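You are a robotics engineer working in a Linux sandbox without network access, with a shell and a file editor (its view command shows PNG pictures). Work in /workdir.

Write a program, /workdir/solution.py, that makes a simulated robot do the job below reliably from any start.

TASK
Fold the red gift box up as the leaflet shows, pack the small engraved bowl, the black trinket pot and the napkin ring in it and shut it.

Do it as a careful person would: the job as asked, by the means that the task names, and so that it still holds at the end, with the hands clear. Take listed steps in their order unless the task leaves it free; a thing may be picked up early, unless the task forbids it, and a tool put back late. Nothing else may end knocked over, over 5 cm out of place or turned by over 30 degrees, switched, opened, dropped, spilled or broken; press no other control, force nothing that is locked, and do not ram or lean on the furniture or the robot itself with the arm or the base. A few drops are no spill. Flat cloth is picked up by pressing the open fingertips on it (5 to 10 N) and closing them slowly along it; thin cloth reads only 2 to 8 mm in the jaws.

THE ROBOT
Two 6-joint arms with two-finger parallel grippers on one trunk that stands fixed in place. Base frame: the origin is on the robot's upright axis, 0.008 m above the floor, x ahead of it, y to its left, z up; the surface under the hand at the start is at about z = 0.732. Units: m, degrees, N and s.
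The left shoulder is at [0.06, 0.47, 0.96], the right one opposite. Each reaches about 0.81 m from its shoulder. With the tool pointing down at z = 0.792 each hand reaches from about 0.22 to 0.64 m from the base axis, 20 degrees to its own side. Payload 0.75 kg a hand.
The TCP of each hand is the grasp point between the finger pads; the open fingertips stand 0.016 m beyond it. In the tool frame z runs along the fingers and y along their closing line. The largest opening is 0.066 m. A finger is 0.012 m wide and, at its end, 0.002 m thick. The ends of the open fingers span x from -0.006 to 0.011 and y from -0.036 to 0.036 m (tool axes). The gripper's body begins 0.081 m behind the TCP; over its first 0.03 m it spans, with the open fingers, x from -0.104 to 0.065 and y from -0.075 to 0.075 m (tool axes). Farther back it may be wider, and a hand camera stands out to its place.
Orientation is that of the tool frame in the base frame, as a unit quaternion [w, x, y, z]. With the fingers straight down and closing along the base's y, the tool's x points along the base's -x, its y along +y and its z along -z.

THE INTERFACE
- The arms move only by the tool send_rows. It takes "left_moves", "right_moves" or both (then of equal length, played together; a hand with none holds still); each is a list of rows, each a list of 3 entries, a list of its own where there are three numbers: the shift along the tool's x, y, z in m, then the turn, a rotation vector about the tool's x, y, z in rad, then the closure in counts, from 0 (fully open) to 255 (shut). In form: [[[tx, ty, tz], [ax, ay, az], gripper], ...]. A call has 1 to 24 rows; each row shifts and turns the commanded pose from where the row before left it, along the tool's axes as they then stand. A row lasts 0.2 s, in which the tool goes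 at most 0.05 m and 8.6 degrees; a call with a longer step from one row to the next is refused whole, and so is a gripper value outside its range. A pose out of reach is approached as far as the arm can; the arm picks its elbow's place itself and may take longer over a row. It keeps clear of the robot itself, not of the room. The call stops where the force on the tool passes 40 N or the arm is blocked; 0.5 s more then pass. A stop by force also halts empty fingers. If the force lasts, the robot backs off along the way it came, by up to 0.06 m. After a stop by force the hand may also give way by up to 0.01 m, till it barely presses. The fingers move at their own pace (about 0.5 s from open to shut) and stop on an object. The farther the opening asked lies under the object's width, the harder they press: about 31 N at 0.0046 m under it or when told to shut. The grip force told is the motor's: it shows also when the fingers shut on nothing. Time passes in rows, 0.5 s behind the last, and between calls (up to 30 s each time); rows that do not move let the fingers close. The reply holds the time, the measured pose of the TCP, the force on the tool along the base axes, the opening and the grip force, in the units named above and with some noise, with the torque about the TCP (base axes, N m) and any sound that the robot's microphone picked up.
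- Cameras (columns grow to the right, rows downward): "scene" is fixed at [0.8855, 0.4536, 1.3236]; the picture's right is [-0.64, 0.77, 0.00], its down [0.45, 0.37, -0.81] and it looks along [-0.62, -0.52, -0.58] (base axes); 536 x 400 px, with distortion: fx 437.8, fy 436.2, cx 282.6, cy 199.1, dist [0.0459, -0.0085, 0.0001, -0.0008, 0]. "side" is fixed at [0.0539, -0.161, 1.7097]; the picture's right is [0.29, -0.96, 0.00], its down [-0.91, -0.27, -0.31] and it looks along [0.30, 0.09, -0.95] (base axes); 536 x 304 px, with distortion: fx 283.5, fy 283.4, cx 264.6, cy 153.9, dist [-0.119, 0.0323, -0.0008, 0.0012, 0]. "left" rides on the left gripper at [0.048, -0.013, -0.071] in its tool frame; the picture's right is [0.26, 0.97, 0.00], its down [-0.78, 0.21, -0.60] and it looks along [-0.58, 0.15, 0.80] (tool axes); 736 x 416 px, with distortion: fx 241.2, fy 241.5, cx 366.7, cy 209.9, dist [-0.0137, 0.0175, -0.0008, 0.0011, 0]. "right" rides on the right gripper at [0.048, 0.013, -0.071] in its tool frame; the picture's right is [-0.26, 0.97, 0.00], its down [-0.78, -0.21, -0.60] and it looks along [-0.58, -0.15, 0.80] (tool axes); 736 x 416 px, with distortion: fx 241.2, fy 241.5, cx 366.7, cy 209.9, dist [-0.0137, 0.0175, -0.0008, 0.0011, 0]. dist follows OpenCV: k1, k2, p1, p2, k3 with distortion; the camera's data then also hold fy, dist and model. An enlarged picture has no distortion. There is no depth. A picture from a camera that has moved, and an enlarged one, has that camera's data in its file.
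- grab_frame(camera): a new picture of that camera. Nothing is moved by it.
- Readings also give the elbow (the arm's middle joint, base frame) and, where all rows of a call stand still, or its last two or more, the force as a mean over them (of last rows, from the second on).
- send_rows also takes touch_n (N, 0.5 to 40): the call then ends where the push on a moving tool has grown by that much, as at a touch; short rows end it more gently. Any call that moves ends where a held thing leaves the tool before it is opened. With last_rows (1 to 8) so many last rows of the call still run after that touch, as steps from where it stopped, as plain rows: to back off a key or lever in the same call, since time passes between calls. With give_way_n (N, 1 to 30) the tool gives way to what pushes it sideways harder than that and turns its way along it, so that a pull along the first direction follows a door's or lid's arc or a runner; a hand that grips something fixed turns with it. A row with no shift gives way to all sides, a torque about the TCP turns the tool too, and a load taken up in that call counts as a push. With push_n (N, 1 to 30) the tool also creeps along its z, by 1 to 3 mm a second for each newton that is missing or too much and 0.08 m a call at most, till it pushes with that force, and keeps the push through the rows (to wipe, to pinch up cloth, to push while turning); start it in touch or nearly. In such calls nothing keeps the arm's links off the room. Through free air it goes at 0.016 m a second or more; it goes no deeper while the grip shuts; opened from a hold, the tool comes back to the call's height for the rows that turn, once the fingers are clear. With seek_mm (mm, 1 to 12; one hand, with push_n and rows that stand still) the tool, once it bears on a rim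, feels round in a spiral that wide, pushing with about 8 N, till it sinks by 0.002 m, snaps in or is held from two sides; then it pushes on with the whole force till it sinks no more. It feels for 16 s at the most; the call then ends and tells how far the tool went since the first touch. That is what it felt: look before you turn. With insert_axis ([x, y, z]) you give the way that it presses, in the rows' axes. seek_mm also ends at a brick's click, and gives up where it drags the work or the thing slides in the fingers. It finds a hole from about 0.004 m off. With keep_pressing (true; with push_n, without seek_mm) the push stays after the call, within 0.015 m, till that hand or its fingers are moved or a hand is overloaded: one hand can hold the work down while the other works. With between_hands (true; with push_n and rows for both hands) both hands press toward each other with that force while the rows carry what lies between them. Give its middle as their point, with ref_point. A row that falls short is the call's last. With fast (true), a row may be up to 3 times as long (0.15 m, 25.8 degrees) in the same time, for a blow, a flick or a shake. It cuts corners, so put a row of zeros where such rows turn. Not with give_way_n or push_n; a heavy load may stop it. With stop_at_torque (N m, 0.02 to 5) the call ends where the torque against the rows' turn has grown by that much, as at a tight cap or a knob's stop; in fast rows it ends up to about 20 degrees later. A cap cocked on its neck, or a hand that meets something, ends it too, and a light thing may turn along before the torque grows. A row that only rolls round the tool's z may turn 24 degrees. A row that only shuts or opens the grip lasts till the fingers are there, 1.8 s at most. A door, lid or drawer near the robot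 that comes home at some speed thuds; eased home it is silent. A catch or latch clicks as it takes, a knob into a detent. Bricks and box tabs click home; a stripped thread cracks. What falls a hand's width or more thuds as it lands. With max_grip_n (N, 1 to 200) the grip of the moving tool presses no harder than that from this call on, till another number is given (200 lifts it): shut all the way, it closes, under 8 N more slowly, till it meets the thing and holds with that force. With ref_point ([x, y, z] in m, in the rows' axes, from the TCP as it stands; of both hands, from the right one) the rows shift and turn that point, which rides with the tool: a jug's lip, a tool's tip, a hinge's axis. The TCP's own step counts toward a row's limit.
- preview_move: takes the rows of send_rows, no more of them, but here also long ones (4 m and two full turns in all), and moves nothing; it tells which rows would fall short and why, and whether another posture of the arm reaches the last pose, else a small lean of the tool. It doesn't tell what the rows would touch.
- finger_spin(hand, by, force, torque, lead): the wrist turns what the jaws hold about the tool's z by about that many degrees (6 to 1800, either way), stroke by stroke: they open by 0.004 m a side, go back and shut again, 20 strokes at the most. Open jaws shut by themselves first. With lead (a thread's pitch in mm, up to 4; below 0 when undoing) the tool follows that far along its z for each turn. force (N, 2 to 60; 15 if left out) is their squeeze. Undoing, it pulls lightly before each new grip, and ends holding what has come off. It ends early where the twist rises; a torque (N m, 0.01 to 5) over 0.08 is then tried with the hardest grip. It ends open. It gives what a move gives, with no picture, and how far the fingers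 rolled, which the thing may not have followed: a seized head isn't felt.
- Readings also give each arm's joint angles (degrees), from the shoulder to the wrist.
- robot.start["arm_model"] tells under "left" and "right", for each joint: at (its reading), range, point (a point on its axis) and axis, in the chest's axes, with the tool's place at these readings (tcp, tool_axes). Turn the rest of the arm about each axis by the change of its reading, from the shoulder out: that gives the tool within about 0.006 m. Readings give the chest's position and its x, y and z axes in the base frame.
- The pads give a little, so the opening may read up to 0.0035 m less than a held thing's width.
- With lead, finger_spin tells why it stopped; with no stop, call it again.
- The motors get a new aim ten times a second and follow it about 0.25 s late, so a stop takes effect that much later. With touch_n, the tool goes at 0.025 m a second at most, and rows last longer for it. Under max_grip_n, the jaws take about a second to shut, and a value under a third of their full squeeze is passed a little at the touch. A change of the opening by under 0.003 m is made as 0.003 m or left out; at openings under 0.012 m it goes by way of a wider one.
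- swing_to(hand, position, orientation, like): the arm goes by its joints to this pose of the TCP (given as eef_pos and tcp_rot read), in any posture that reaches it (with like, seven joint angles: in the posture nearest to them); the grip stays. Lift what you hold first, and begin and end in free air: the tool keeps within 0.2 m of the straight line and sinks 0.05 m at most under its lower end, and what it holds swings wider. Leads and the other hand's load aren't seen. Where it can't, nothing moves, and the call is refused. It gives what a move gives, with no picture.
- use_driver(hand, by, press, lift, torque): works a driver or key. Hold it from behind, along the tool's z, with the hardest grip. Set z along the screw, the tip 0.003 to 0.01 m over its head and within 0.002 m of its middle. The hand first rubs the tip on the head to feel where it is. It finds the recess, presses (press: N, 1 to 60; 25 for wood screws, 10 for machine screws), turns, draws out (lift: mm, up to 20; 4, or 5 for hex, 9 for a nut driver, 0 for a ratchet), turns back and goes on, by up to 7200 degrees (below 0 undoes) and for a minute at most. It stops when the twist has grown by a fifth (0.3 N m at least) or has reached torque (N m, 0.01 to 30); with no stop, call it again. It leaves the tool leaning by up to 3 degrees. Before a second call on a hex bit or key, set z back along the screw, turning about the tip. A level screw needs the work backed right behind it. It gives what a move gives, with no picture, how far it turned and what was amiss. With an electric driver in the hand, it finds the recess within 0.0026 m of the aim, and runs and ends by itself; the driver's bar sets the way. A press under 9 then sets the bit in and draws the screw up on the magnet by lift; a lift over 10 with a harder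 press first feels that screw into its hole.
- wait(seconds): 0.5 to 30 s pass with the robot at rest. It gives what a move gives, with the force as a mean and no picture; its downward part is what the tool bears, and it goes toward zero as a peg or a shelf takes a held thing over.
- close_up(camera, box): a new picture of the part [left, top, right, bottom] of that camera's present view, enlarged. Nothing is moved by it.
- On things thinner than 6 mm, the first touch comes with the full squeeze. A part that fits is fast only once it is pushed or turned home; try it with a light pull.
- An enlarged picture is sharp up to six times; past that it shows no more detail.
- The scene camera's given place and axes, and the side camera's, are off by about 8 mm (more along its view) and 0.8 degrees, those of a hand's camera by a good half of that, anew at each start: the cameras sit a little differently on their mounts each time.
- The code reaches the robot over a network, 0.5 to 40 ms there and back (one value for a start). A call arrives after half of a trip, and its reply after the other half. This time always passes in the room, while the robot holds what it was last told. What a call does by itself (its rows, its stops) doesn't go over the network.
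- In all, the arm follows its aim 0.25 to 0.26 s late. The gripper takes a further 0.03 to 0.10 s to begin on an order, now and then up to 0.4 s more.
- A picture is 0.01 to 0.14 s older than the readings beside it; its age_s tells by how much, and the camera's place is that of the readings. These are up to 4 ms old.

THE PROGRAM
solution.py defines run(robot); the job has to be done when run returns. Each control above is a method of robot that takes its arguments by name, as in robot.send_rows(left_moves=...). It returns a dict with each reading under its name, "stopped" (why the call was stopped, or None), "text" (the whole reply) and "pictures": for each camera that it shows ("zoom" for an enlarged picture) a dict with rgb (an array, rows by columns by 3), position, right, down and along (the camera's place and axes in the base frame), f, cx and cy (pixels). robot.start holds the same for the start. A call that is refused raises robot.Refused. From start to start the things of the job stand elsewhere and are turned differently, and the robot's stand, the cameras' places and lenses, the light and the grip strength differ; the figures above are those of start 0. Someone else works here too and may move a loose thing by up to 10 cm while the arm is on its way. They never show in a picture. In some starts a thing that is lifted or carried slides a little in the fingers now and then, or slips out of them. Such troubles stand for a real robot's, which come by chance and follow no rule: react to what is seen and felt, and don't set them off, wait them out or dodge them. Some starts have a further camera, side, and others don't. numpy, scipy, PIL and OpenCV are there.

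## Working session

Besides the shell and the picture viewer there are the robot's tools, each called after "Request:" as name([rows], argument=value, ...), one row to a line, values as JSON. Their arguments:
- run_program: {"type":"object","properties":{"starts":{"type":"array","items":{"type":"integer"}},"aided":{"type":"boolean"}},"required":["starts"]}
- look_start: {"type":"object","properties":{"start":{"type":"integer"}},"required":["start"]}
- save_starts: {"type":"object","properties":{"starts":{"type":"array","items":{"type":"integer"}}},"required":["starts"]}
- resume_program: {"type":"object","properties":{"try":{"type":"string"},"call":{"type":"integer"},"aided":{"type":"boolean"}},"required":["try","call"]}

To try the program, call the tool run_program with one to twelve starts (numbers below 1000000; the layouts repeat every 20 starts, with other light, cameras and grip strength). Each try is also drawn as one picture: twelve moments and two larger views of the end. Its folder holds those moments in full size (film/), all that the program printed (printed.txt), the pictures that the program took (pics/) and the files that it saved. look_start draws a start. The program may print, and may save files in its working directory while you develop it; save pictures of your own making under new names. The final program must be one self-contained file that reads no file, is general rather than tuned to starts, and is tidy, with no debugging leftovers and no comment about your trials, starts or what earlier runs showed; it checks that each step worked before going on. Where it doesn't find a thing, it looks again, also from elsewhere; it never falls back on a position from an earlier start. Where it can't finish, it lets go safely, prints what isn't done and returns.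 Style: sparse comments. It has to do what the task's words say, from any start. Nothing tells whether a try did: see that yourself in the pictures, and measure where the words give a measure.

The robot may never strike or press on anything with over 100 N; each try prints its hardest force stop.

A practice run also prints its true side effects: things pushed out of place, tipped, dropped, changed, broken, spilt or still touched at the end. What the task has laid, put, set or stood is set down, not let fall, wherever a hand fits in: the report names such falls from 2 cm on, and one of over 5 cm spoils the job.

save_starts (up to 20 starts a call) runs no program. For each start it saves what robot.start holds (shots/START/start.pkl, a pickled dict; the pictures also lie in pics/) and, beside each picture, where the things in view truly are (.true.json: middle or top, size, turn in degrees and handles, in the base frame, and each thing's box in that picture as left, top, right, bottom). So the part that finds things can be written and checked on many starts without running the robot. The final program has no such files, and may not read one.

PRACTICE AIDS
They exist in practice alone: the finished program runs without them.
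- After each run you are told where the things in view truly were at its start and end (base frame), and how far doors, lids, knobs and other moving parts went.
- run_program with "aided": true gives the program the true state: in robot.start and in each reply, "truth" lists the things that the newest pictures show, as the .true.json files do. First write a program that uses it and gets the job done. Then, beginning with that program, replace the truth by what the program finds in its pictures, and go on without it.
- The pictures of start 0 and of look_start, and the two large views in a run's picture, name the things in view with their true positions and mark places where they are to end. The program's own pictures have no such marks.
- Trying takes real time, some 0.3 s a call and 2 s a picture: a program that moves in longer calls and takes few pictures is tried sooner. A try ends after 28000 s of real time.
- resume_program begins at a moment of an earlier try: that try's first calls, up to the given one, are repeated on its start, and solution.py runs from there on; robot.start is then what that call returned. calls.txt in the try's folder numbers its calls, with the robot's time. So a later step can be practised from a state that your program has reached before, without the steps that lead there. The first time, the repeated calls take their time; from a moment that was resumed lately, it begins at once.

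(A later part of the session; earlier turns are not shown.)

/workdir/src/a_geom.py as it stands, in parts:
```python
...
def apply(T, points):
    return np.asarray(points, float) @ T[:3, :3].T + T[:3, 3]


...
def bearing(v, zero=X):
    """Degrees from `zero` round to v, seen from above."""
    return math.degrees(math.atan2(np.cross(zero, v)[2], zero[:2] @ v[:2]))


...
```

```bash
cd /workdir && cat src/i_hands.py src/j_job.py src/x.py
```

```text
from h_items import *  # BUILD-DROP


class Hands(Porter):
    """Moves that touch the card."""

    def tool(self, tip, lean, jaw, offset=0.0):
        """A hand's pose from figures in the box's frame; `tip` places the lowest corner of a fingertip."""
        T = tool(tip, leaning(*lean), jaw, offset)
        return self.frame @ shifted(T, 0.005 * T[:3, 0] * np.clip(10 * T[2, 0], -1, 1))

    def push(self, *force):
        return self.frame[:3, :3] @ np.array(force, float)

    def height(self, arm):
        return lowest(arm.pose, arm.width) - self.frame[2, 3]

    def land(self, arm, level, force):
        """Lower the fingertip onto what lies at `level` and press on it."""
        goal = shifted(arm.goal, Z * (self.frame[2, 3] + level - lowest(arm.goal, arm.opening)))
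        self.go(arm, Step(goal, speed=0.004), Step(force=-0.5 * force * Z), Step(force=-force * Z), Step())
        for extra in (3, 6, 9):
            if self.height(arm) < level + 0.002 or np.linalg.norm(arm.force) > 28:
                break
            self.go(arm, Step(force=-(force + extra) * Z))
        arm.weight = arm.press.copy()

    def hold(self, arm, point, lean, force=22):
        """Pin the card to the table with the shut fingers."""
        self.travel(arm, self.tool(mm(*point, 12), (0, arm.side * lean), -arm.side * X), 0.0)
        self.land(arm, CARD / 2, force)

    def lifting(self, arm):
        """Steps that take the force off where the hand stands, so that it drags nothing, and lift it."""
        return [Step(arm.pose, force=0.4 * arm.press * Z), Step(shifted(arm.pose, 0.004 * Z), force=np.zeros(3)),
                Step(shifted(arm.pose, 0.02 * Z), speed=0.008)]

    def let_go(self, *arms):
        self.play({arm: self.lifting(arm) for arm in arms})

    def shove(self, target, force=13):
        """Press on both ends of the flat blank and take it along."""
        def ease(spot):
            return 0.2 * abs(spot[1]) - abs(min(apply(T, spot)[0] for T in (self.frame, target)) - 0.32)

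        plans = {}
        for arm, ys in ((self.left, (260, 210, 165, 110)), (self.right, (-115, -50))):
            spot = max((mm(x, y, 2) for x in (-70, -35, 0, 35, 75) for y in ys), key=ease)
            tips = [apply(between(self.frame, target, s), spot) for s in np.linspace(0, 1, 5)]
            home = np.cross(Z, unit((arm.shoulder - tips[2]) * [1, 1, 0]))
            for lean in range(0, 31, 3):
                poses = [tool(tip + 0.012 * Z, turn(home, lean) @ -Z, -arm.side * X) for tip in tips]
                if max(map(arm.stretch, poses)) < REACH:
                    break
            else:
                continue
            self.travel(arm, poses[0], 0.0)
            self.land(arm, CARD / 2, force)
            down = arm.goal[:3, 3] - poses[0][:3, 3]
            plans[arm] = [Step(shifted(T, down), force=arm.press + 0.35 * force * unit(b - a), speed=0.006)
                          for T, a, b in zip(poses[1:], tips, tips[1:])] + [Step()]
        self.play(plans)
        self.let_go(*plans)

    def drag(self, target):
        """Take the box along by a side that stands."""
        arm = self.left
        name, sx = ("near_side", -1) if self.angles["near_side"] > 60 else ("far_side", 1)
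        self.travel(arm, self.tool(mm(sx * (96.5 + 0.7 * (90 - self.angles[name])), 55, 36), (0, 15), -X), 0.026)
        self.grip(arm, 0.0)
        self.go(arm, Step(shifted(target @ inv(self.frame) @ arm.pose, 0.001 * Z), speed=0.006), Step())
        self.grip(arm, 0.026)

    def braced(self, arm, steps):
        """Run one hand's steps while the other, which holds the card, meets their sideways force."""
        holder = self.other(arm)
        counter = [Step(force=None if s.force is None else holder.weight - 0.7 * s.force * [1, 1, 0]) for s in steps]
        self.play({arm: steps, holder: counter})

    def polar(self, arm, hinge, axis, finger):
        """Radius and angle of one fingertip about a hinge of the lying card."""
        p = apply(inv(self.frame) @ arm.pose, TIP + finger * arm.width / 2 * Y) - hinge
        out = p @ np.cross(Z, axis)
        return math.hypot(out, p[2]), math.degrees(math.atan2(p[2], out))

    def jaw_for(self, arm, out):
        """Closing direction across a flap's edge that keeps the bulky side of the hand from the other hand."""
        return -arm.side * X if abs(out[0]) > 0.5 else Y

    def lift_flap(self, arm, name, across, length, top=38):
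        """Catch the edge of a flap that lies flat with one fingertip, and raise it by friction."""
        _, hinge, axis, _ = PANELS[name]
        out, along = np.cross(Z, axis), np.abs(axis)
        jaw = self.jaw_for(arm, out)
        push, sideways, angle, reached = 9.0, 0.0, 0.0, 0.0

        def at(radius, angle, up=0.0):
            tip = hinge + across * along + radius * (turn(axis, angle) @ out) + (up - 0.001) * Z
            return self.tool(tip, 5 * out[:2], jaw, OPEN / 2 * (jaw @ out))

        def force(angle):
            return self.push(*sideways * along - push * turn(axis, angle) @ out)

        def adjust(angle):
            felt = arm.felt @ self.frame[:3, :3]
            radial = -felt @ out / max(0.5, math.cos(math.radians(angle)))
            return (np.clip(push + 0.8 * (5 + angle / 15 - radial), 6, 18),
                    np.clip(sideways - 0.7 * felt @ along, -4, 4))

        self.travel(arm, at(length + 0.005, 0, 0.01), OPEN)
        self.land(arm, -CARD / 2, 7)
        down = arm.press.copy()
        self.braced(arm, [Step(at(length, 0, -0.001), force=force(0) + down, speed=0.001), Step()])
        push, sideways = adjust(0)
        self.braced(arm, [Step(force=force(0) + s * down) for s in (1, 0.8, 0.6, 0.4, 0.2, 0)])
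        hinge = hinge + out * np.clip(self.polar(arm, hinge, axis, jaw @ out)[0] - length, -0.006, 0.006)
        while reached < top and angle < top + 25:
            speed = 0.003 if angle else 0.001
            angle += math.degrees((0.008 if angle else 0.005) / length)
            self.braced(arm, [Step(at(length, angle), force=force(angle), speed=speed)])
            radius, there = self.polar(arm, hinge, axis, jaw @ out)
            if radius < length - 0.0065:
                break
            reached = there
            push, sideways = adjust(there)
        self.braced(arm, [Step(at(length + 0.005, max(reached, 8) + 4), force=np.zeros(3), speed=0.002),
                          Step(at(length + 0.014, max(reached, 8)), speed=0.005)])
        self.angles[name] = max(0.0, 0.5 * (reached - 10))
        if reached < 22:
            raise Failed(f"the {name} slipped off the finger")

    def sweep_flap(self, name, across, length, top, lean, outward):
        """Push a flap that stands off the table from outside with one finger's pad, over to `top`, and let it set."""
        arm = self.left
        _, hinge, axis, _ = PANELS[name]
        out = np.cross(Z, axis)
        jaw, lean = self.jaw_for(arm, out), outward * out[:2] + lean * np.abs(axis[:2])

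        def at(angle, off=0.0):
            R = turn(axis, angle)
            edge = R @ (length * out - (CARD / 2 + off) * Z)
            tip = edge - 0.01 * R @ out if angle > 80 else edge - 0.01 * Z
            tip[2] = max(tip[2], 0.001)
            return self.tool(hinge + across * np.abs(axis) + tip, lean, jaw, OPEN / 2 * (jaw @ out))

        def force(angle):
            R = turn(axis, angle)
            return self.push(*angle / 28 * R[:, 2] * [1, 1, angle > 90] - np.interp(angle, [40, 70], [5, 0]) * R @ out)

        start = max(8, self.angles[name] - 3)
        angles = np.linspace(start, top, math.ceil((top - start) / 10) + 1)
        self.travel(arm, shifted(at(start), 0.01 * self.push(*out)), OPEN, clear=0.075)
        self.braced(arm, [Step(at(a), force=force(a), speed=0.004 if a < 60 else 0.006) for a in angles] + [Step()])
        self.rest(7)
        self.braced(arm, [Step(at(a, 0.002), force=np.zeros(3), speed=0.01) for a in np.linspace(top, 55, 10)])
        self.angles[name] = 0.64 * (top - 10)

    def fold_ear(self, arm, sx):
        """Swing an ear of a standing side round with the outer finger, pushing low down."""
        def at(x, y, opening=OPEN):
            T = self.tool(mm(sx * (x - 500 * opening), arm.side * y, 10), (0, arm.side * 11), -arm.side * X)
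            return Step(T, opening, speed=0.007)

        self.travel(arm, at(121, 123).T, OPEN)
        self.go(arm, at(98, 125), at(82, 122), at(67, 114), at(57, 100), at(54, 80), at(55, 62), at(61, 53), Step())
        self.rest(6)
        # Leaving toward the middle draws the side upright.
        self.go(arm, at(46, 54, 0.055), at(35, 66, 0.04), at(30, 85, 0.03))

    def right_side(self, arm, sx):
        """Push a side that leans out upright."""
        def at(x):
            return Step(self.tool(mm(sx * (x - 33), 62 * arm.side, 38), (0, 14 * arm.side), -arm.side * X), speed=0.004)

        self.travel(arm, at(122).T, OPEN)
        self.go(arm, at(95), Step())
        self.rest(2)
        self.go(arm, at(112))

    def roll_front(self):
        """Raise the front wall, roll the inner wall over it and pinch the two together at a tab."""
        arm = self.right

        def at(y, z, opening=0, lean=28, push=0, down=0):
            T = self.tool(mm(-53, y, z), ((lean - 28) / 3, -lean), Y, opening / 2000)
            return Step(T, opening / 1000, self.push(0, push, -down), 0.004)

        self.travel(arm, at(-211, 1).T, 0.0, clear=0.04)
        self.braced(arm, [at(-199, 1, push=4), at(-190, 21, push=4), at(-175, 48, push=3), at(-133, 84, push=2),
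                          at(-101, 93, push=2), at(-74, 93, push=1), at(-80, 76, push=1), at(-68, 73, 25, 20, 3),
                          at(-58, 66, 40, 15, 3, 2), at(-52, 54, 45, 12, 2, 4), at(-53, 40, 40, 8, 1, 4),
                          at(-58, 29, 32, 6, 0, 4), at(-56, 22, 36, 4, 0, 4), at(-62, 14, 36, 0, 0, 4)])
        self.grip(arm, 0.0)

    def seat_tabs(self):
        """Rock the pinched wall while drawing it down, till the tabs click into their slots."""
        arm, heard = self.right, self.clicks
        upright = arm.pose
        for i in range(8):
            tilt, squeeze = (-5, 4) if i % 2 else (8, 25)
            self.grip(arm, 0.0, squeeze)
            if self.clicks > heard:
                break
            T = about(apply(upright, TIP), self.frame[:3, 0], -tilt) @ upright
            self.go(arm, Step(T, force=-(5 + 1.5 * i) * Z, speed=0.004), Step())
        self.go(arm, Step(upright, force=np.zeros(3), speed=0.006))
        self.grip(arm, 0.03)
from i_hands import *  # BUILD-DROP


# Flaps that are lifted off the table: where the right hand holds (mm) and how it leans, where along the edge the left
# hand works and the flap's length, that hand's leans, the first overbend, and the least angle that has to stay.
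FLAPS = {"far_side": ((-55, 20), 30, 0.06, WALL, 12, 5, 150, 74),
         "near_side": ((55, 20), 30, 0.06, WALL, 0, 5, 150, 74),
         "near_wing": ((0, 170), 31, 0.265, 0.046, 10, 5, 150, 89),
         "far_wing": ((0, 180), 32, 0.265, 0.046, 10, 5, 150, 89),
         "tuck": ((0, 180), 32, 0.0, 0.0444, 0, 28, 130, 72)}


class Job(Hands):
    def place_for(self, x, y, touch=None):
        """A frame for the box near (x, y) that clears the leaflet and leaves table under the point to `touch`."""
        card = carried(panel_poses(np.eye(4), self.angles))
        for yaw in range(0, 15, 2):
            T = pose(turn(Z, yaw), [x, y, self.frame[2, 3]])
            if touch is not None:
                short = max(x + touch[0] - apply(T, touch)[0], 0.008 - apply(inv(self.edge) @ T, touch)[0])
                T = shifted(T, [short, -1.2 * short, 0])
            if self.leaflet_gap(apply(T, card)) > 0.015:
                break
        return T

    def is_at(self, target, slack=1):
        off = inv(target) @ self.frame
        return np.all(np.abs([*apply(off, 0.05 * Y)[:2], bearing(off[:3, 0])]) < slack * np.array([0.004, 0.007, 1.7]))

    def look_over(self, *folded):
        self.see([self.look(self.right, -0.1), self.look(self.left, 0.13)], *folded)

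    def bring(self, target, flat=False):
        for _ in range(6):
            if self.is_at(target, 2.5 if flat else 1):
                return
            (self.shove if flat else self.drag)(target)
            self.frame = target
            self.look_over()
        raise Failed("the box can't be brought into place")

    def fold_flap(self, name):
        hold, hold_lean, across, length, lean, outward, top, least = FLAPS[name]
        view = 0.13 if "side" in name else 0.25
        self.look(self.left, view + 0.03)
        self.hold(self.right, hold, hold_lean)
        self.see([self.shot(self.left)])
        if self.angles[name] < 9:
            self.lift_flap(self.left, name, across, length)
        for _ in range(3):
            self.sweep_flap(name, across, length, top, lean, outward)
            self.see([self.look(self.left, view - 0.05 * ("side" in name))], name)
            if not 50 < self.angles[name] < least:
                break
            top = min(168, top + 1.3 * (least + 4 - self.angles[name]))
        self.let_go(self.right)
        return self.angles[name] >= least

    def fold_ears(self, arm, least):
        end = "_back_ear" if arm is self.left else "_front_ear"
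        ears = {"far" + end: 1, "near" + end: -1}
        self.hold(self.other(arm), (0, -45 * arm.side), 28, 18)
        self.see([self.look(arm, 0.07 * arm.side)], *ears)
        for name, sx in ears.items():
            if self.angles[name] < least:
                self.fold_ear(arm, sx)
        self.see([self.look(arm, 0.07 * arm.side)], *ears)
        self.let_go(self.other(arm))
        return min(self.angles[name] for name in ears) >= least

    def fold_front(self):
        heard = self.clicks
        self.hold(self.left, (5, 55), 28)
        self.see([self.look(self.right, -0.1)])
        for sx in (1, -1):
            self.right_side(self.right, sx)
        self.see([self.look(self.right, -0.1)])
        self.lift_flap(self.right, "top", -0.053, 0.059)
        self.roll_front()
        self.seat_tabs()
        self.let_go(self.left)
        for name in ("front", "top", "inner", "far_front_ear", "near_front_ear", "far_side", "near_side"):
            self.angles[name], self.doubts[name] = 90.0, 0.3
        self.look_over()
        return self.clicks > heard
from dev import *  # BUILD-DROP
class D(Dev):
    def lift_flap(s,a,*r):
        try: super().lift_flap(a,*r)
        finally: s.say(f'lift {s.angles[r[0]]:.0f}')
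    def rest(s,t): super().rest(t); s.say('rest')
    def roll_front(s): super().roll_front(); s.say('rolled',s.right); s.keep('e'); s.loud=1
    def grip(s,a,*r):
        super().grip(a,*r)
        if getattr(s,'loud',0): s.say(f'grip{r}',a)
def run(robot):
    s=begin(robot,'069_start100/b',cls=D); L,R=s.left,s.right
    if s.dry: s.survey(); s.frame=s.place_for(.345,.06)
    s.phase='fs'; s.fold_flap('far_side'); s.look_over()
    s.bring(s.place_for(.392,.02,mm(-155,60,0)))
    s.phase='ns'; s.fold_flap('near_side'); s.keep('c')
    s.phase='be'; s.fold_ears(L,75); s.look_over(); s.phase='fe'; s.fold_ears(R,80); s.keep('d')
    s.phase='f'; s.fold_front(); s.keep('f')
```

```bash
cd /workdir && cat src/dev.py src/x_lid.py src/x_close.py tools/dry.py
```

```text
from j_job import *  # BUILD-DROP
import pickle,time
np.set_printoptions(precision=1, suppress=True, linewidth=200)
SHORT={'front wall':'F','wall top':'T','inner wall':'I','back wall':'B','lid':'L','lid flap':'K','left side':'nS','right side':'fS','left front ear':'nFE','right front ear':'fFE','left back ear':'nBE','right back ear':'fBE','left lid wing':'nW','right lid wing':'fW'}
LONG={'front wall':'front','wall top':'top','inner wall':'inner','back wall':'back','lid':'lid','lid flap':'tuck','left side':'near_side','right side':'far_side','left front ear':'near_front_ear','right front ear':'far_front_ear','left back ear':'near_back_ear','right back ear':'far_back_ear','left lid wing':'near_wing','right lid wing':'far_wing'}
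ITEMS=('small engraved bowl','black trinket pot','napkin ring')
def tdict(truth): return {x['name'].replace('red gift box','').strip():x for x in truth or []}
def trueframe(truth):
    T=truth if isinstance(truth,dict) else tdict(truth)
    return pose(turn(Z,T['']['yaw']),T['']['centre'])
def I(v,k=1000): return ','.join(str(round(c*k)) for c in v)
def FS(F): return I(F[:3,3])+f'y{bearing(F[:3,0]):.0f}'
class Dev(Job):
    dry=False; n=0; save=True
    def __init__(s,robot):
        super().__init__(robot); s.truth=tdict(robot.start.get('truth')); s.told={}; s.cams={k:p for k,p in robot.start['pictures'].items() if k not in HANDS}
    def changes(s):
        now={SHORT[k]:f"{round(x['now'])}" for k,x in s.truth.items() if k in SHORT}
        for k,n in zip(('',)+ITEMS,('box','bowl','pot','ring')):
            if k in s.truth: x=s.truth[k]; now[n]=I(x['centre'])+(f"y{x['yaw']:.0f}" if not k else '')+(f"t{x['tilt']}" if x['tilt'] else '')
        out=[f'{k}={v}' for k,v in now.items() if s.told.get(k,'0')!=v]; s.told=now
        return ' '.join(sorted(out))
    def say(s,tag,*arms):
        if s.dry: return
        out=''
        for a in arms:
            P=apply(inv(s.frame)@a.pose,TIP); G=apply(inv(s.frame)@a.goal,TIP)
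            out+=f" {a.hand[0]}[{I(P)}] e[{I(P-G)}] F[{I(a.felt,1)}]{np.linalg.norm(a.force):.0f} w{a.width*1000:.0f}"
        print(f'{s.robot.calls} {tag}{out} | {s.changes()}',flush=True)
    def took(s,reply):
        s.truth.update(tdict(reply.get('truth')))
        for l in reply['text'].splitlines():
            if 'heard' in l: print('SOUND',l[:80])
        if reply['stopped']: print('STOP',reply['stopped'][:110])
        return super().took(reply)
    def shot(s,arm):
        if s.dry: return None
        r=s.robot.grab_frame(camera=arm.hand); s.truth.update(tdict(r.get('truth'))); sh=Shot(r['pictures'][arm.hand],arm); sh.raw=(arm.hand,s.robot.calls,arm.q.copy(),arm.width,r['pictures'][arm.hand]); return sh
    def snap(s,tag,p=(0,0,0),size=0.3,cam='scene'):
        if s.dry: return
        if cam in HANDS: r=s.robot.grab_frame(camera=cam)
        else:
            v=s.cams[cam]; H,W=v['rgb'].shape[:2]; c=apply(inv(camera_reading(v))@s.frame,p); px=c[:2]/c[2]*v['f']+[v['cx'],v['cy']]; w=size/c[2]*v['f']/2; h=w*H/W
            x0=min(max(0,px[0]-w),W-2*w); y0=min(max(0,px[1]-h),H-2*h)
            r=s.robot.close_up(camera=cam,box=[int(x0),int(y0),int(x0+2*w),int(y0+2*h)])
        s.truth.update(tdict(r.get('truth')))
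        im=next(iter(r['pictures'].values()))['rgb'][...,::-1].copy(); cv2.putText(im,str(tag),(5,22),0,.7,(0,255,255),2)
        cv2.imwrite(f's{s.n:03d}.jpg',im); s.n+=1
    def see(s,shots,*folded):
        if s.dry:
            for k in folded: s.angles[k]=getattr(s,'dry_angles',{}).get(k,78 if k=='tuck' else 92 if 'wing' in k else 40 if k=='back' else 88)
            return
        if s.save: pickle.dump(dict(raw=[x.raw for x in shots],folded=folded,frame=s.frame,angles=dict(s.angles),doubts=dict(s.doubts),truth=s.truth,cal={h:(a.mount,a.offsets,a.nominal_mount,a.chain.__dict__) for h,a in s.arms.items()}),open(f'see{s.robot.calls:03d}.pkl','wb'))
        try: super().see(shots,*folded)
        finally: s.say(f'see {s.found:.2f} {FS(s.frame)} '+' '.join(f'{SHORT[t]}{s.angles[k]:.0f}' for t,k in LONG.items() if k in folded or t in s.truth and abs(s.truth[t]['now']-s.angles[k])>4))
    def keep(s,name):
        if s.dry: return
        d={k:v for k,v in s.__dict__.items() if k not in('robot','reply','left','right','table_shots','card')}
        pickle.dump(freeze(d),open(f'{name}_{s.robot.calls}.pkl','wb')); print('KEEP',name,s.robot.calls)
class Counted:
    def __init__(s,r,n=0): s.r=r; s.calls=n; s.start=r.start; s.Refused=r.Refused
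    def __getattr__(s,k):
        f=getattr(s.r,k)
        def g(**a): s.calls+=1; return f(**a)
        return g
def freeze(o):
    if type(o).__name__ in('Arm','Chain'): return ('OBJ',type(o).__name__,freeze(o.__dict__))
    if isinstance(o,dict): return {k:freeze(v) for k,v in o.items()}
    return o
def thaw(o):
    if isinstance(o,tuple) and len(o)==3 and isinstance(o[0],str) and o[0]=='OBJ':
        c=globals()[o[1]]; x=c.__new__(c); x.__dict__.update(thaw(o[2])); return x
    if isinstance(o,dict): return {k:thaw(v) for k,v in o.items()}
    return o
def begin(robot,path=None,cls=None):
    cls=cls or Dev
    if getattr(robot,'dry',False) is True:
        s=robot.s=cls(robot); s.dry=True; return s
    if not path: return cls(Counted(robot))
    import glob
    f=glob.glob('/workdir/runs/'+path+'_*.pkl')[0]
    s=cls.__new__(cls); s.__dict__.update(thaw(pickle.load(open(f,'rb')))); s.robot=Counted(robot,int(f[:-4].split('_')[-1])); s.reply=dict(robot.start); s.n=0
    s.left,s.right=s.arms['left'],s.arms['right']; s.told={}
    return s
from dev import *  # BUILD-DROP
def onlid(B,L,r=165.1,off=0):
    b,l=math.radians(B),math.radians(B+L); return np.array([86.5+53.2*math.cos(b)+r*math.cos(l)+off*math.sin(l),53.2*math.sin(b)+r*math.sin(l)-off*math.cos(l)])
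def run(robot):
    s=begin(robot,'060*/n',307); L,R=s.left,s.right; L.side=0; R.side=0; s.trace=lambda t:0; s.note=lambda *a:0
    def at(p,lean=None,speed=.008): return Step(s.tool(mm(0,*p),(-8,lean or np.interp(p[1],[20,120],[32,42])),Y),0,None,speed)
    if s.dry: s.frame=pose(turn(Z,0),[.355,-.07,s.z0]); s.angles.update({k:92 for k in FOLDS if k not in('back','lid','tuck','far_wing')}); s.hold(R,(0,180),32)
    for name,ac,ln,top,lean,outw in(('far_wing',.265,.046,150,10,5),('tuck',0.,.0444,144,0,28)):
        if s.lift_flap(L,name,ac,ln)<20: print('nolift'); return
        s.see()
        back=s.sweep_flap(L,name,ac,ln,max(8,s.angles[name]-3),top,lean,outw); s.say('top')
        s.rest(7); s.braced(L,[Step(T,force=np.zeros(3),speed=0.01) for T in back[:-5]]); s.say('back')
    del s.trace,s.note
    s.let_go(R); s.see(); s.hold(R,(0,-15),18); s.see(); w=s.angles['near_wing']-90
    T=s.tool(mm(-92+25*math.tan(math.radians(w)),205,25),(0,0),-X); tip=apply(T,TIP)
    T=about(tip,s.frame[:3,1],w)@about(tip,s.frame[:3,0],-30)@T
    s.travel(L,T,.026); s.go(L,Step(opening=0.)); s.rest(.5)
    h=apply(s.frame,PANELS['back'][1])
    s.go(L,*[Step(about(h,s.frame[:3,0],B)@T,speed=.008) for B in np.linspace(5,52,8)])
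    s.rest(6); s.go(L,*[Step(about(h,s.frame[:3,0],B)@T,speed=.008) for B in (40,28)]); s.go(L,Step(opening=.026)); s.go(L,L.goal@pose(None,-.05*Z)); s.say('off'); s.see()
    s.travel(L,at(onlid(16,0)+[15,-35]).T,0.,clear=.15)
    s.go(L,*[at(onlid(B,l)-[0,35]) for B,l in((18,4),(30,8),(45,10))]); s.say('up',L)
    s.go(L,at(onlid(60,10)-[0,35]),at(onlid(75,14,135,1.6)),at(onlid(88,15,135,1.6))); s.rest(6)
    s.go(L,*[at(onlid(B,l,168)-[0,25]) for B,l in((70,15),(55,10),(35,5))])
    s.phase='close'
    s.let_go(R); s.see(); s.travel(R,s.tool(mm(0,-86,66),(0,-35),X),0.,clear=.07); s.land(R,.0548,14); s.see()
    s.go(L,*[at(onlid(B,l)-[0,d] if d else onlid(B,l,135,1.6)) for B,l,d in((45,8,35),(60,10,35),(75,14,0),(88,17,0))])
    s.go(L,*[at(onlid(88,l+2,130,1.6),lean,.005) for l,lean in((32,45),(45,45),(56,42))]); s.say('cl',L)
    s.let_go(R); s.go(R,s.tool(mm(0,-112,62),(0,-35),X)); s.see(); s.keep('q')
    for l in(66,74,80):
        s.go(L,at(onlid(88,l+2,130,1.6),38,.004),Step()); s.say(f'cl{l}',L)
    for y in(-94,-88,-83):
        s.go(R,Step(s.tool(mm(0,y,58),(0,-35),X),speed=.002),Step()); s.say(f'in{y}',R,L)
    s.go(R,s.tool(mm(0,-115,62),(0,-35),X))
    for l in(86,90):
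        s.go(L,at(onlid(90,l,130,1.6),35,.004),Step()); s.say(f'cl{l}',L)
    s.keep('r')
    for f in(3,7):
        s.go(L,Step(force=-f*Z),Step(),Step()); s.say(f'press{f}',L)
    s.rest(6)
    s.let_go(L); s.go(L,shifted(L.goal,[0,.0,.03])); s.say('off'); s.rest(10); s.say('off')
    s.snap("w", (0, 0.0, 0.04), 0.4)
from dev import *  # BUILD-DROP
def onlid(B,L,r=165.1,off=0):
    b,l=math.radians(B),math.radians(B+L); return np.array([86.5+53.2*math.cos(b)+r*math.cos(l)+off*math.sin(l),53.2*math.sin(b)+r*math.sin(l)-off*math.cos(l)])
def run(robot):
    s=begin(robot,'064*/q',363); L,R=s.left,s.right; L.side=0; R.side=0
    def at(l,d,lean,f=0,B=88): return Step(s.tool(mm(0,*onlid(B,l+90-B,d,1.6)),(-8,lean),Y),0,-f*Z,.003)
    def tuck(l,K,e=30,B=88):
        a=math.radians(90+l+K); p=onlid(B,l+90-B,163.5)+e*np.array([math.cos(a),math.sin(a)])+1.6*np.array([math.sin(a),-math.cos(a)])
        return Step(s.tool(mm(0,*(p-[9.3,3.7])),(0,-22),X),0,s.push(0,2.5,0),.003)
    if s.dry: s.frame=pose(turn(Z,0),[.355,-.075,s.z0]); s.angles.update({k:90 for k in FOLDS}); s.angles['lid']=53; s.travel(L,at(56,130,42).T,0.,clear=.2); s.travel(R,s.tool(mm(0,-112,62),(0,-35),X),0.)
    s.phase='close'
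    s.go(R,s.tool(mm(0,-89,62),(0,-35),X)); s.land(R,.0548,10); s.say('hold',R)
    s.see(); s.go(L,at(62,110,38,1),at(67,60,35,3),Step()); s.say('slid',L)
    s.go(R,*s.lifting(R)[:2],s.tool(mm(0,-106,62),(0,-35),X),s.tool(mm(0,-104,82),(0,-22),X)); s.say('free'); s.see(); s.keep('r')
    for K in(90,104): s.go(R,tuck(67,K),Step()); s.say(f'K{K}',R)
    for l,K in((73,104),(77,102)): s.play({R:[tuck(l,K),Step()],L:[at(l,60,35,3),Step()]}); s.say(f'l{l}',R,L)
    s.go(L,at(80,60,35,5),Step()); s.say('80',L)
    s.go(R,Step(s.tool(mm(0,-115,66),(0,-22),X),force=np.zeros(3))); s.say('out')
    for f in(4,9,14):
        s.go(L,at(90,60,35,f,90),Step(),Step()); s.say(f'press{f}',L)
    s.keep('s')
    s.rest(6)
    s.let_go(L); s.go(L,shifted(L.goal,[0,.0,.03])); s.say('off'); s.rest(10); s.say('off')
    s.snap("w", (0, 0.0, 0.04), 0.4)
"dry run of solution.py against a perfect robot; prints clearances per call group"
import sys,json,glob,pickle,traceback; sys.path.insert(0,'/workdir/tools')
import numpy as np
from scipy.spatial import cKDTree
from scipy.spatial.transform import Rotation
G={'__name__':'__main__'}; exec(compile(open('/workdir/solution.py').read(),'solution.py','exec'),G)
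for k in 'pose apply inv turn X Y Z PANELS NAMES panel_poses inside Failed'.split(): globals()[k]=G[k]
def layout(n):
    d={}
    for f in sorted(glob.glob(f'/workdir/shots/{n}/pics/*.true.json')):
        for t in json.load(open(f))['things']: d.setdefault(t['name'],t)
    return d
def boxpts(x,y,z,st=8):
    g=np.stack(np.meshgrid(*[np.linspace(a,b,max(2,int((b-a)/st)+1)) for a,b in(x,y,z)],indexing='ij'),-1); m=np.ones(g.shape[:3],bool); m[1:-1,1:-1,1:-1]=0; return g[m]/1000
BODY=np.vstack([boxpts((-20,20),(-77,77),(-98,-66)),boxpts((-28,28),(-40,40),(-98,-66)),boxpts((-110,-60),(-23,23),(-135,-85)),boxpts((-60,-20),(-15,15),(-130,-110)),boxpts((38,65),(-23,23),(-90,-62)),boxpts((-30,30),(-30,30),(-220,-98))])
FING=np.array([[x,y,16-d] for d in np.r_[0:45:3,45:98:6] for e in[min(d,45)] for x in np.linspace(-2.5-.34*e,7.5+.2*e,4) for y in(.1*e,1.85+.445*e)])/1000
def fingers(w): f=FING+[0,w/2,0]; return np.vstack([f,f*[1,-1,1]])
def panelpts(k):
    o=PANELS[k][3]; lo,hi=o.min(0),o.max(0); g=np.stack(np.meshgrid(np.arange(lo[0],hi[0],.005),np.arange(lo[1],hi[1],.005)),-1).reshape(-1,2); g=g[inside(o,g)]
    e=np.vstack([np.linspace(a,b,int(np.linalg.norm(b-a)/.003)+2) for a,b in zip(o,np.roll(o,-1,0))]); g=np.vstack([g,e]); return np.c_[g,np.zeros(len(g))]
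PP={k:panelpts(k) for k in NAMES}
class Mock:
    class Refused(Exception): pass
    def __init__(m,n):
        m.start=pickle.load(open(f'/workdir/shots/{n}/start.pkl','rb')); m.lay=layout(n); m.start['truth']=list(m.lay.values()); m.log={}; m.dry=True; m.calls=0; m.rows=0
    def reply(m):
        r={'stopped':None,'text':'','truth':[],'pictures':{}}
        for h,a in m.s.arms.items():
            T=a.chain.fk(a.aim); x,y,z,w=Rotation.from_matrix(T[:3,:3]).as_quat(); q=np.zeros(7); q[a.chain.real]=a.aim
            r.update({h+'_eef_pos':T[:3,3],h+'_tcp_rot':[w,x,y,z],h+'_joint angles':q,h+'_width':max(a.opening,getattr(a,'dry_width',0)),h+'_force':[0,0,0],h+'_grip_force':0})
        return r
    def send_rows(m,**k): m.rows+=max(len(v) for n,v in k.items() if n.endswith('moves')); return m.reply()
    def wait(m,**k): return m.reply()
    def swing_to(m,hand,like,**k):
        a=m.s.arms[hand]; a.aim=np.array(like)[a.chain.real]; return m.reply()
    def check(m):
        s=m.s; st=[f.name for f in traceback.extract_stack() if f.filename=='solution.py']; fr=[f for f in traceback.extract_stack() if f.filename=='solution.py']
        i=max(j for j,f in enumerate(fr) if f.name not in('lead_to','play','commands','go','braced','travel','land','park','let_go','<listcomp>','<dictcomp>'))
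        tag=(getattr(s,'phase',''),fr[i].name,fr[i+1].name if fr[i+1].name in('travel','park') else '')
        L=m.log.setdefault(tag,{}); P={}
        def rec(k,v): L[k]=min(L.get(k,9),v)
        ps=panel_poses(s.frame,s.angles); card=cKDTree(np.vstack([apply(ps[k],PP[k]) for k in NAMES]))
        for h,a in s.arms.items():
            T,pts,_=a.chain.links(a.aim); b=apply(T,BODY); f=apply(T,fingers(a.opening)); P[h]=np.vstack([b,f]); o=np.maximum(P[h]-[.165,9,.83],0)
            rec(h[0]+'plate',np.linalg.norm(o,axis=1).min()); rec(h[0]+'body',min(card.query(b)[0].min(),b[:,2].min()-s.frame[2,3])); rec(h[0]+'fing',card.query(f)[0].min())
            rec(h[0]+'reach',.59-np.linalg.norm(pts[4]-pts[1])); rec(h[0]+'roll',(175-np.abs(a.aim[[3,5]]).max())/1000); rec(h[0]+'pitch',abs(a.aim[4])/1000)
            low=P[h][P[h][:,2]<s.frame[2,3]+.28]
            if hasattr(s,'leaflet') and len(low): rec(h[0]+'leaf',s.leaflet_gap(low))
        rec('hands',cKDTree(P['left']).query(P['right'])[0].min())
LEAF={0:(.596,.066,-7.7),2:(.558,.254,-7.7),4:(.628,.322,8.4),12:(.53,.258,19.6),13:(.62,.138,16.8),14:(.734,.182,-4.9),15:(.604,.188,-9.1),16:(.692,.21,8.4),19:(.556,.228,4.2),1:(.65,.265,-11)}
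EDGE={4:(.224,-.05,-2.4),14:(.236,.31,1.8),16:(.24,-.34,5.3)}
def fake(m,n):
    F=G['trueframe'](m.start['truth']); z=F[2,3]-.0016; its=[[np.array([*m.lay[k]['centre'][:2],z+.022]),m.lay[k]['size'][0]/2-.001,k] for k in G['ITEMS'] if k in m.lay]
    class Sh:
        rgb=0
        def __init__(s,a): s.arm=a
        def lookup(s,im,P): return (np.array([[[100,50,20 if 'bowl' in min(its,key=lambda i:np.linalg.norm(i[0]-P[0,0]))[2] else 90]]]),)
    G['Dev'].shot=lambda s,a:Sh(a)
    G['fit_fingers']=lambda s:(np.zeros(6),0); G['find_box']=lambda *a:(F,1); G['calibrate']=lambda s,f:(f,[0]); G['contours']=lambda s,P,f:P[...,0]*0
    def line(s,xs,ys,h,l,most): x,y,a=(LEAF.get(n%20,(.66,.25,0)) if most>20 else EDGE.get(n%20,(.18,0,0))); return pose(turn(Z,a),[x,y,z])
    G['find_line']=line; G['find_rims']=lambda s,xs,ys,h,*a:[(1,c.copy(),r) for c,r,k in its if xs[0]<c[0]<xs[-1] and ys[0]<c[1]<ys[-1]]
    P=G['Porter']
    if not hasattr(P,'pick0'): P.pick0,P.put0=P.pick,P.put
    def pick(s,c,*a):
        m.it=min(its,key=lambda i:np.linalg.norm(i[0]-c)); s.right.dry_width=.002 if 'bowl' in m.it[2] else 2*m.it[1]; r=P.pick0(s,c,*a); return r
    def put(s,*a): P.put0(s,*a); s.right.dry_width=0; m.it[0]=a[2]+.022*Z
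    P.pick,P.put=pick,put
def dry(n,show=True):
    m=Mock(n); fake(m,n); orig=G['Arm'].lead_to; cnt=[0]
    def hook(a,T,f):
        r=orig(a,T,f); cnt[0]+=1
        if show and cnt[0]%3==0: m.check()
        return r
    G['Arm'].lead_to=hook
    try: G['run'](m)
    except Exception: print(n,traceback.format_exc()[-900:])
    G['Arm'].lead_to=orig
    lim={'plate':30,'body':25,'reach':22,'roll':12,'pitch':15,'ands':30,'leaf':20}
    for tag,L in m.log.items():
        out=' '.join(f'{k}={abs(v)*1000:.0f}' if 'xmax' in k else f'{k}={v*1000:.0f}' for k,v in L.items() if v*1000<lim.get(k[1:],-540 if 'xmax' in k else 5 if tag[2] else -1))
        if out: print(n,*tag,':',out)
    print(n,'rows',m.rows)
if __name__=='__main__':
    for n in eval(sys.argv[1]): dry(n,len(sys.argv)<3)
```

```bash
cd /workdir && python3 - <<'E'
p='src/j_job.py'; s=open(p).read()
s=s.replace("""        return np.all(np.abs([*apply(off, 0.05 * Y)[:2], bearing(off[:3, 0])]) < slack * np.array([0.004, 0.007, 1.7]))""",
"""        errors = [apply(off, 0.05 * Y)[0] / 0.004, off[1, 3] / 0.007, bearing(off[:3, 0]) / 1.7]
        return np.abs(errors).max() < slack""")
open(p,'w').write(s)
E
./b '[0,12]' | grep -v 'fing=.$'
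```

```text
0 fs sweep_flap  : hands=21
0 ns view  : rbody=8
0 ns hold travel : rbody=17
0 ns hold  : rbody=8
0 ns lift_flap  : lplate=19 rbody=8
0 ns sweep_flap  : lplate=19 rbody=8 hands=9
0 ns fold_flap  : rbody=11
0 fe hold  : lbody=19
0 fe view  : lbody=19
0 fe fold_ears  : lbody=22
0 f hold  : lbody=23
0 f view  : lbody=23
0 f right_side  : lbody=23
0 f lift_flap  : lbody=23
0 f roll_front  : lbody=23
0 f seat_tabs  : lbody=23
0 rows 1069
12 fs view  : hands=26
12 fs sweep_flap  : hands=20
12 ns view  : lroll=12 rbody=8 rreach=17
12 ns hold travel : rbody=25 rreach=14
12 ns hold  : rbody=8 rreach=17
12 ns lift_flap travel : lroll=8 rbody=8 rfing=2 rreach=17
12 ns lift_flap  : lplate=18 lroll=7 rbody=8 rreach=17
12 ns sweep_flap travel : lplate=14 lroll=7 rbody=8 rfing=2 rreach=17
12 ns sweep_flap  : lplate=21 lroll=8 rbody=8 rreach=17 hands=9
12 ns fold_flap  : rbody=11 rreach=17
12 be hold travel : rreach=14
12 fe hold  : lbody=19
12 fe view  : lbody=19
12 fe fold_ears  : lbody=19
12 f hold  : lbody=23
12 f view  : lbody=23
12 f right_side travel : lbody=23 lfing=2 rreach=2
12 f right_side  : lbody=23 rreach=7
12 f lift_flap  : lbody=23
12 f roll_front  : lbody=23
12 f seat_tabs  : lbody=23
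12 rows 1082
```

```bash
cd /workdir && sed -i 's/"far_side": ((-55, 20), 30,/"far_side": ((-55, 5), 28,/; s/"near_side": ((55, 20), 30,/"near_side": ((55, -15), 20,/' src/j_job.py && ./b '[0,12]' | grep -v 'fing=.$' | grep -E 'fs|ns|rows|rror'
```

```text
0 ns view  : rbody=17
0 ns hold  : rbody=17
0 ns lift_flap  : lplate=19 rbody=17
0 ns sweep_flap  : lplate=19 rbody=17 hands=25
0 ns fold_flap  : rbody=17
0 rows 1070
12 ns view  : rbody=17 rreach=18
12 ns hold travel : rreach=16
12 ns hold  : rbody=17 rreach=18
12 ns lift_flap travel : lplate=19 lroll=8 rbody=17 rfing=2 rreach=18
12 ns lift_flap  : lplate=18 lroll=7 rbody=17 rreach=18
12 ns sweep_flap travel : lplate=14 lroll=7 rbody=17 rfing=2 rreach=18
12 ns sweep_flap  : lplate=18 lroll=7 rbody=17 rreach=18 hands=25
12 ns fold_flap  : rbody=17 rreach=18
12 rows 1082
```

Request:
resume_program(try="069_start100", call=120, aided=true)

```text
start 100: the program ran to its end; ended at 542 s after 150 calls; force stops 0; side effects: none; picture: runs/070_start100/film.png
truly, at the start (base frame, m): red gift box middle [0.295, 0.002, 0.733], turned -30.0 degrees; small engraved bowl middle [0.301, -0.364, 0.745], turned 70.0 degrees; red gift box inside top [0.295, 0.003, 0.735], turned -30.0 degrees; black trinket pot middle [0.313, -0.259, 0.744], turned -58.0 degrees; napkin ring middle [0.485, -0.27, 0.744], turned -1.0 degrees; red gift box back wall middle [0.351, 0.1, 0.733], turned to -0.0 degrees (shut 90.0, open 0.0); red gift box right side middle [0.401, -0.06, 0.733], turned to 0.0 degrees (shut 90.0, open 0.0); red gift box right back ear middle [0.457, 0.038, 0.733], turned to 0.0 degrees (shut 90.0, open 0.0); red gift box left side middle [0.188, 0.063, 0.733], turned to 0.0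 degrees (shut 90.0, open 0.0); red gift box left back ear middle [0.244, 0.161, 0.733], turned to 0.0 degrees (shut 90.0, open 0.0); red gift box lid middle [0.405, 0.193, 0.733], turned to 0.0 degrees (shut 90.0, open 0.0); red gift box front wall middle [0.238, -0.096, 0.733], turned to -0.0 degrees (shut 90.0, open 0.0); red gift box right lid wing middle [0.504, 0.14, 0.733], turned to 0.0 degrees (shut 90.0, open 0.0); red gift box right front ear middle [0.345, -0.157, 0.733], turned to -0.0 degrees (shut 90.0, open 0.0); red gift box wall top middle [0.223, -0.122, 0.733], turned to -0.0 degrees (shut 90.0, open 0.0); red gift box inner wall middle [0.208, -0.148, 0.733], turned to -0.0 degrees (shut 90.0, open 0.0)
truly, at the end (base frame, m): red gift box middle [0.386, 0.011, 0.734], turned -1.0 degrees; small engraved bowl middle [0.301, -0.364, 0.745], turned 70.0 degrees; red gift box inside top [0.386, 0.013, 0.735], turned -1.0 degrees; black trinket pot middle [0.393, -0.392, 0.744], turned -58.0 degrees; napkin ring middle [0.485, -0.372, 0.744], turned -1.0 degrees; red gift box right front ear middle [0.454, -0.074, 0.763], turned to 88.4 degrees (shut 90.0, open 0.0); red gift box left front ear middle [0.314, -0.072, 0.763], turned to 85.9 degrees (shut 90.0, open 0.0); red gift box wall top middle [0.383, -0.132, 0.734], turned to 4.4 degrees (shut 90.0, open 0.0); red gift box front wall middle [0.383, -0.102, 0.734], turned to 0.0 degrees (shut 90.0, open 0.0); red gift box inner wall middle [0.382, -0.161, 0.736], turned to -0.6 degrees (shut 90.0, open 0.0); red gift box right back ear middle [0.457, 0.097, 0.763], turned to 83.4 degrees (shut 90.0, open 0.0); red gift box left back ear middle [0.317, 0.098, 0.763], turned to 86.2 degrees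 (shut 90.0, open 0.0); red gift box back wall middle [0.388, 0.125, 0.733], turned to -0.0 degrees (shut 90.0, open 0.0); red gift box lid middle [0.39, 0.233, 0.733], turned to 0.0 degrees (shut 90.0, open 0.0); red gift box right side middle [0.485, 0.009, 0.76], turned to 84.4 degrees (shut 90.0, open 0.0); red gift box left side middle [0.287, 0.013, 0.76], turned to 84.6 degrees (shut 90.0, open 0.0)
truly, parts that move: red gift box back wall turns from 90 (shut) to 0 (open) degrees: -0 at the start, -0.1 to 0.1 on the way, -0 at the end; red gift box right side turns from 90 (shut) to 0 (open) degrees: 0 at the start, 0 to 142.5 on the way, 84.4 at the end; red gift box right back ear turns from 90 (shut) to 0 (open) degrees: 0 at the start, -17.5 to 147.1 on the way, 83.4 at the end; red gift box left side turns from 90 (shut) to 0 (open) degrees: 0 at the start, 0 to 147.7 on the way, 84.6 at the end; red gift box left back ear turns from 90 (shut) to 0 (open) degrees: 0 at the start, -31.4 to 147 on the way, 86.2 at the end; red gift box lid turns from 90 (shut) to 0 (open) degrees: 0 at the start, -0.1 to 0 on the way, 0 at the end; red gift box front wall turns from 90 (shut) to 0 (open) degrees: -0 at the start, -0 to 4.8 on the way, 0 at the end; red gift box right lid wing turns from 90 (shut) to 0 (open) degrees: 0 at the start, 0 to 0.1 on the way, 0.1 at the end
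125 see 0.95 343,64,732y-0  | bowl=301,-364,745 box=340,58,733y-1 pot=393,-392,744 ring=485,-372,744
135 lift 14 | box=338,59,733y0 fS=15
139 rest | fBE=-18 fFE=-18 fS=142
142 see 0.90 342,64,732y1 fS84 fFE0 fBE0 | box=337,59,733y0 fBE=-6 fFE=-6 fS=84
147 see 0.92 342,63,732y1 fFE0 fBE0 | box=337,59,734y0
155 see 0.91 395,19,732y0 fFE0 fBE0 | box=389,14,734y-1
160 see 0.93 394,21,732y0 fS80 fFE0 fBE0 | box=389,14,733y-1
172 lift 16 | box=387,12,733y-1 nS=17
176 rest | nBE=-31 nFE=-32 nS=148
179 see 0.85 391,17,732y-0 nS87 nFE-0 fFE0 nBE0 fBE0 | box=387,11,733y-1 nBE=-14 nFE=-14 nS=87
KEEP c 180
184 see 0.93 391,17,732y-0 nFE-0 fFE0 nBE-19 fBE-4 | box=386,11,733y-1
187 rest | fBE=147 fS=78
191 rest | fBE=83 fS=77 nBE=147 nS=81
194 see 0.75 391,17,732y-0 nS86 fS83 nFE-0 fFE0 nBE87 fBE84 | nBE=86 nS=80
199 see 0.86 391,15,732y-0 fS82 nFE-0 fFE0 | box=386,10,734y-1
203 see 0.94 393,15,732y-1 nFE-14 fFE-8 | box=386,10,733y-1
206 rest | fFE=150 fS=76
210 rest | fFE=88 fS=74 nFE=146 nS=83
213 see 0.91 393,14,732y-1 nFE86 fFE88 | nFE=86
KEEP d 214
218 see 0.89 392,15,732y-0  | box=386,11,733y-1
221 rest | fS=88
225 rest | fS=84 nS=92
228 see 0.82 392,15,732y-0 fS78 | nS=88
239 lift 14 | I=-1 T=4 box=386,12,733y-1
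245 rolled r[-51,-82,9] e[-2,-2,-5] F[1,1,-4]5 w2 | nFE=88 nS=87
KEEP e 245
246 grip(0.0, 25) r[-51,-82,10] e[-2,-2,-5] F[1,1,-4]5 w2 | nFE=89
248 grip(0.0, 4) r[-50,-82,8] e[0,-1,-1] F[1,1,-3]10 w5 | nS=88
250 grip(0.0, 25) r[-50,-84,6] e[0,-2,-3] F[1,1,-11]10 w2 | nFE=86 nS=90
252 grip(0.0, 4) r[-50,-83,5] e[0,-1,-4] F[1,2,-4]6 w5 | nFE=89 nS=91
254 grip(0.0, 25) r[-52,-85,3] e[-1,-3,-6] F[1,2,-15]13 w3 | nFE=85 nS=92
256 grip(0.0, 4) r[-52,-84,3] e[-1,-2,-7] F[0,0,1]8 w5 | nFE=88
258 grip(0.0, 25) r[-53,-87,1] e[-3,-5,-8] F[2,2,-14]11 w4 | nFE=82
260 grip(0.0, 4) r[-53,-84,0] e[-3,-2,-9] F[0,0,-2]9 w6 | box=385,12,733y-1 nFE=88
STOP stopped in row 2 (right hand): the held thing left the tool; the commanded pose is now the measured one
263 grip(0.03,) r[-52,-81,8] e[-2,1,-2] F[0,0,-4]3 w30 | nFE=86 nS=85
270 see 0.71 390,17,732y-0 F90 T90 I90 nS90 fS90 nFE90 | box=386,11,734y-1
KEEP f 270
```

```bash
cd /workdir && ls old old/src1 runs/070_start100 | head -80; grep -n "lift_flap" -r old/src1 | head; sed -n 225,246p runs/070_start100/calls.txt | cut -c1-260
```

```text
old:
g_hands.py
src1
tools1

old/src1:
a_geom.py
b_model.py
c_vision.py
d_arm.py
dev.py
e0.py
e1.py
e2.py
e_track.py
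g_hands.py
x.py
x_close.py
x_lid.py

runs/070_start100:
c_180.pkl
calls.txt
d_214.pkl
e_245.pkl
f_270.pkl
film
film.png
pics
printed.txt
see125.pkl
see142.pkl
see147.pkl
see155.pkl
see160.pkl
see179.pkl
see184.pkl
see194.pkl
see199.pkl
see203.pkl
see213.pkl
see218.pkl
see228.pkl
see270.pkl
solution.py
old/src1/x_lid.py:9:        if s.lift_flap(L,name,ac,ln)<20: print('nolift'); return
old/src1/g_hands.py:143:    def lift_flap(self, arm, name, across, length, top=38):
old/src1/g_hands.py:248:        self.lift_flap(arm, "top", 0.053, 0.059)
old/src1/g_hands.py:278:        if self.lift_flap(self.left, name, 0.06, WALL) < 20:
225 457.8 s wait
226 459.3 s send_rows
227 461.8 s send_rows
228 461.8 s grab_frame
229 466.5 s send_rows
230 468.2 s send_rows
231 470.1 s send_rows
232 471.8 s send_rows
233 473.8 s send_rows
234 474.9 s send_rows
235 476.0 s send_rows
236 477.1 s send_rows
237 478.2 s send_rows
238 479.6 s send_rows
239 481.3 s send_rows
240 484.8 s send_rows
241 490.2 s send_rows
242 495.6 s send_rows
243 500.9 s send_rows
244 501.8 s send_rows
245 502.9 s send_rows
246 503.8 s send_rows
```

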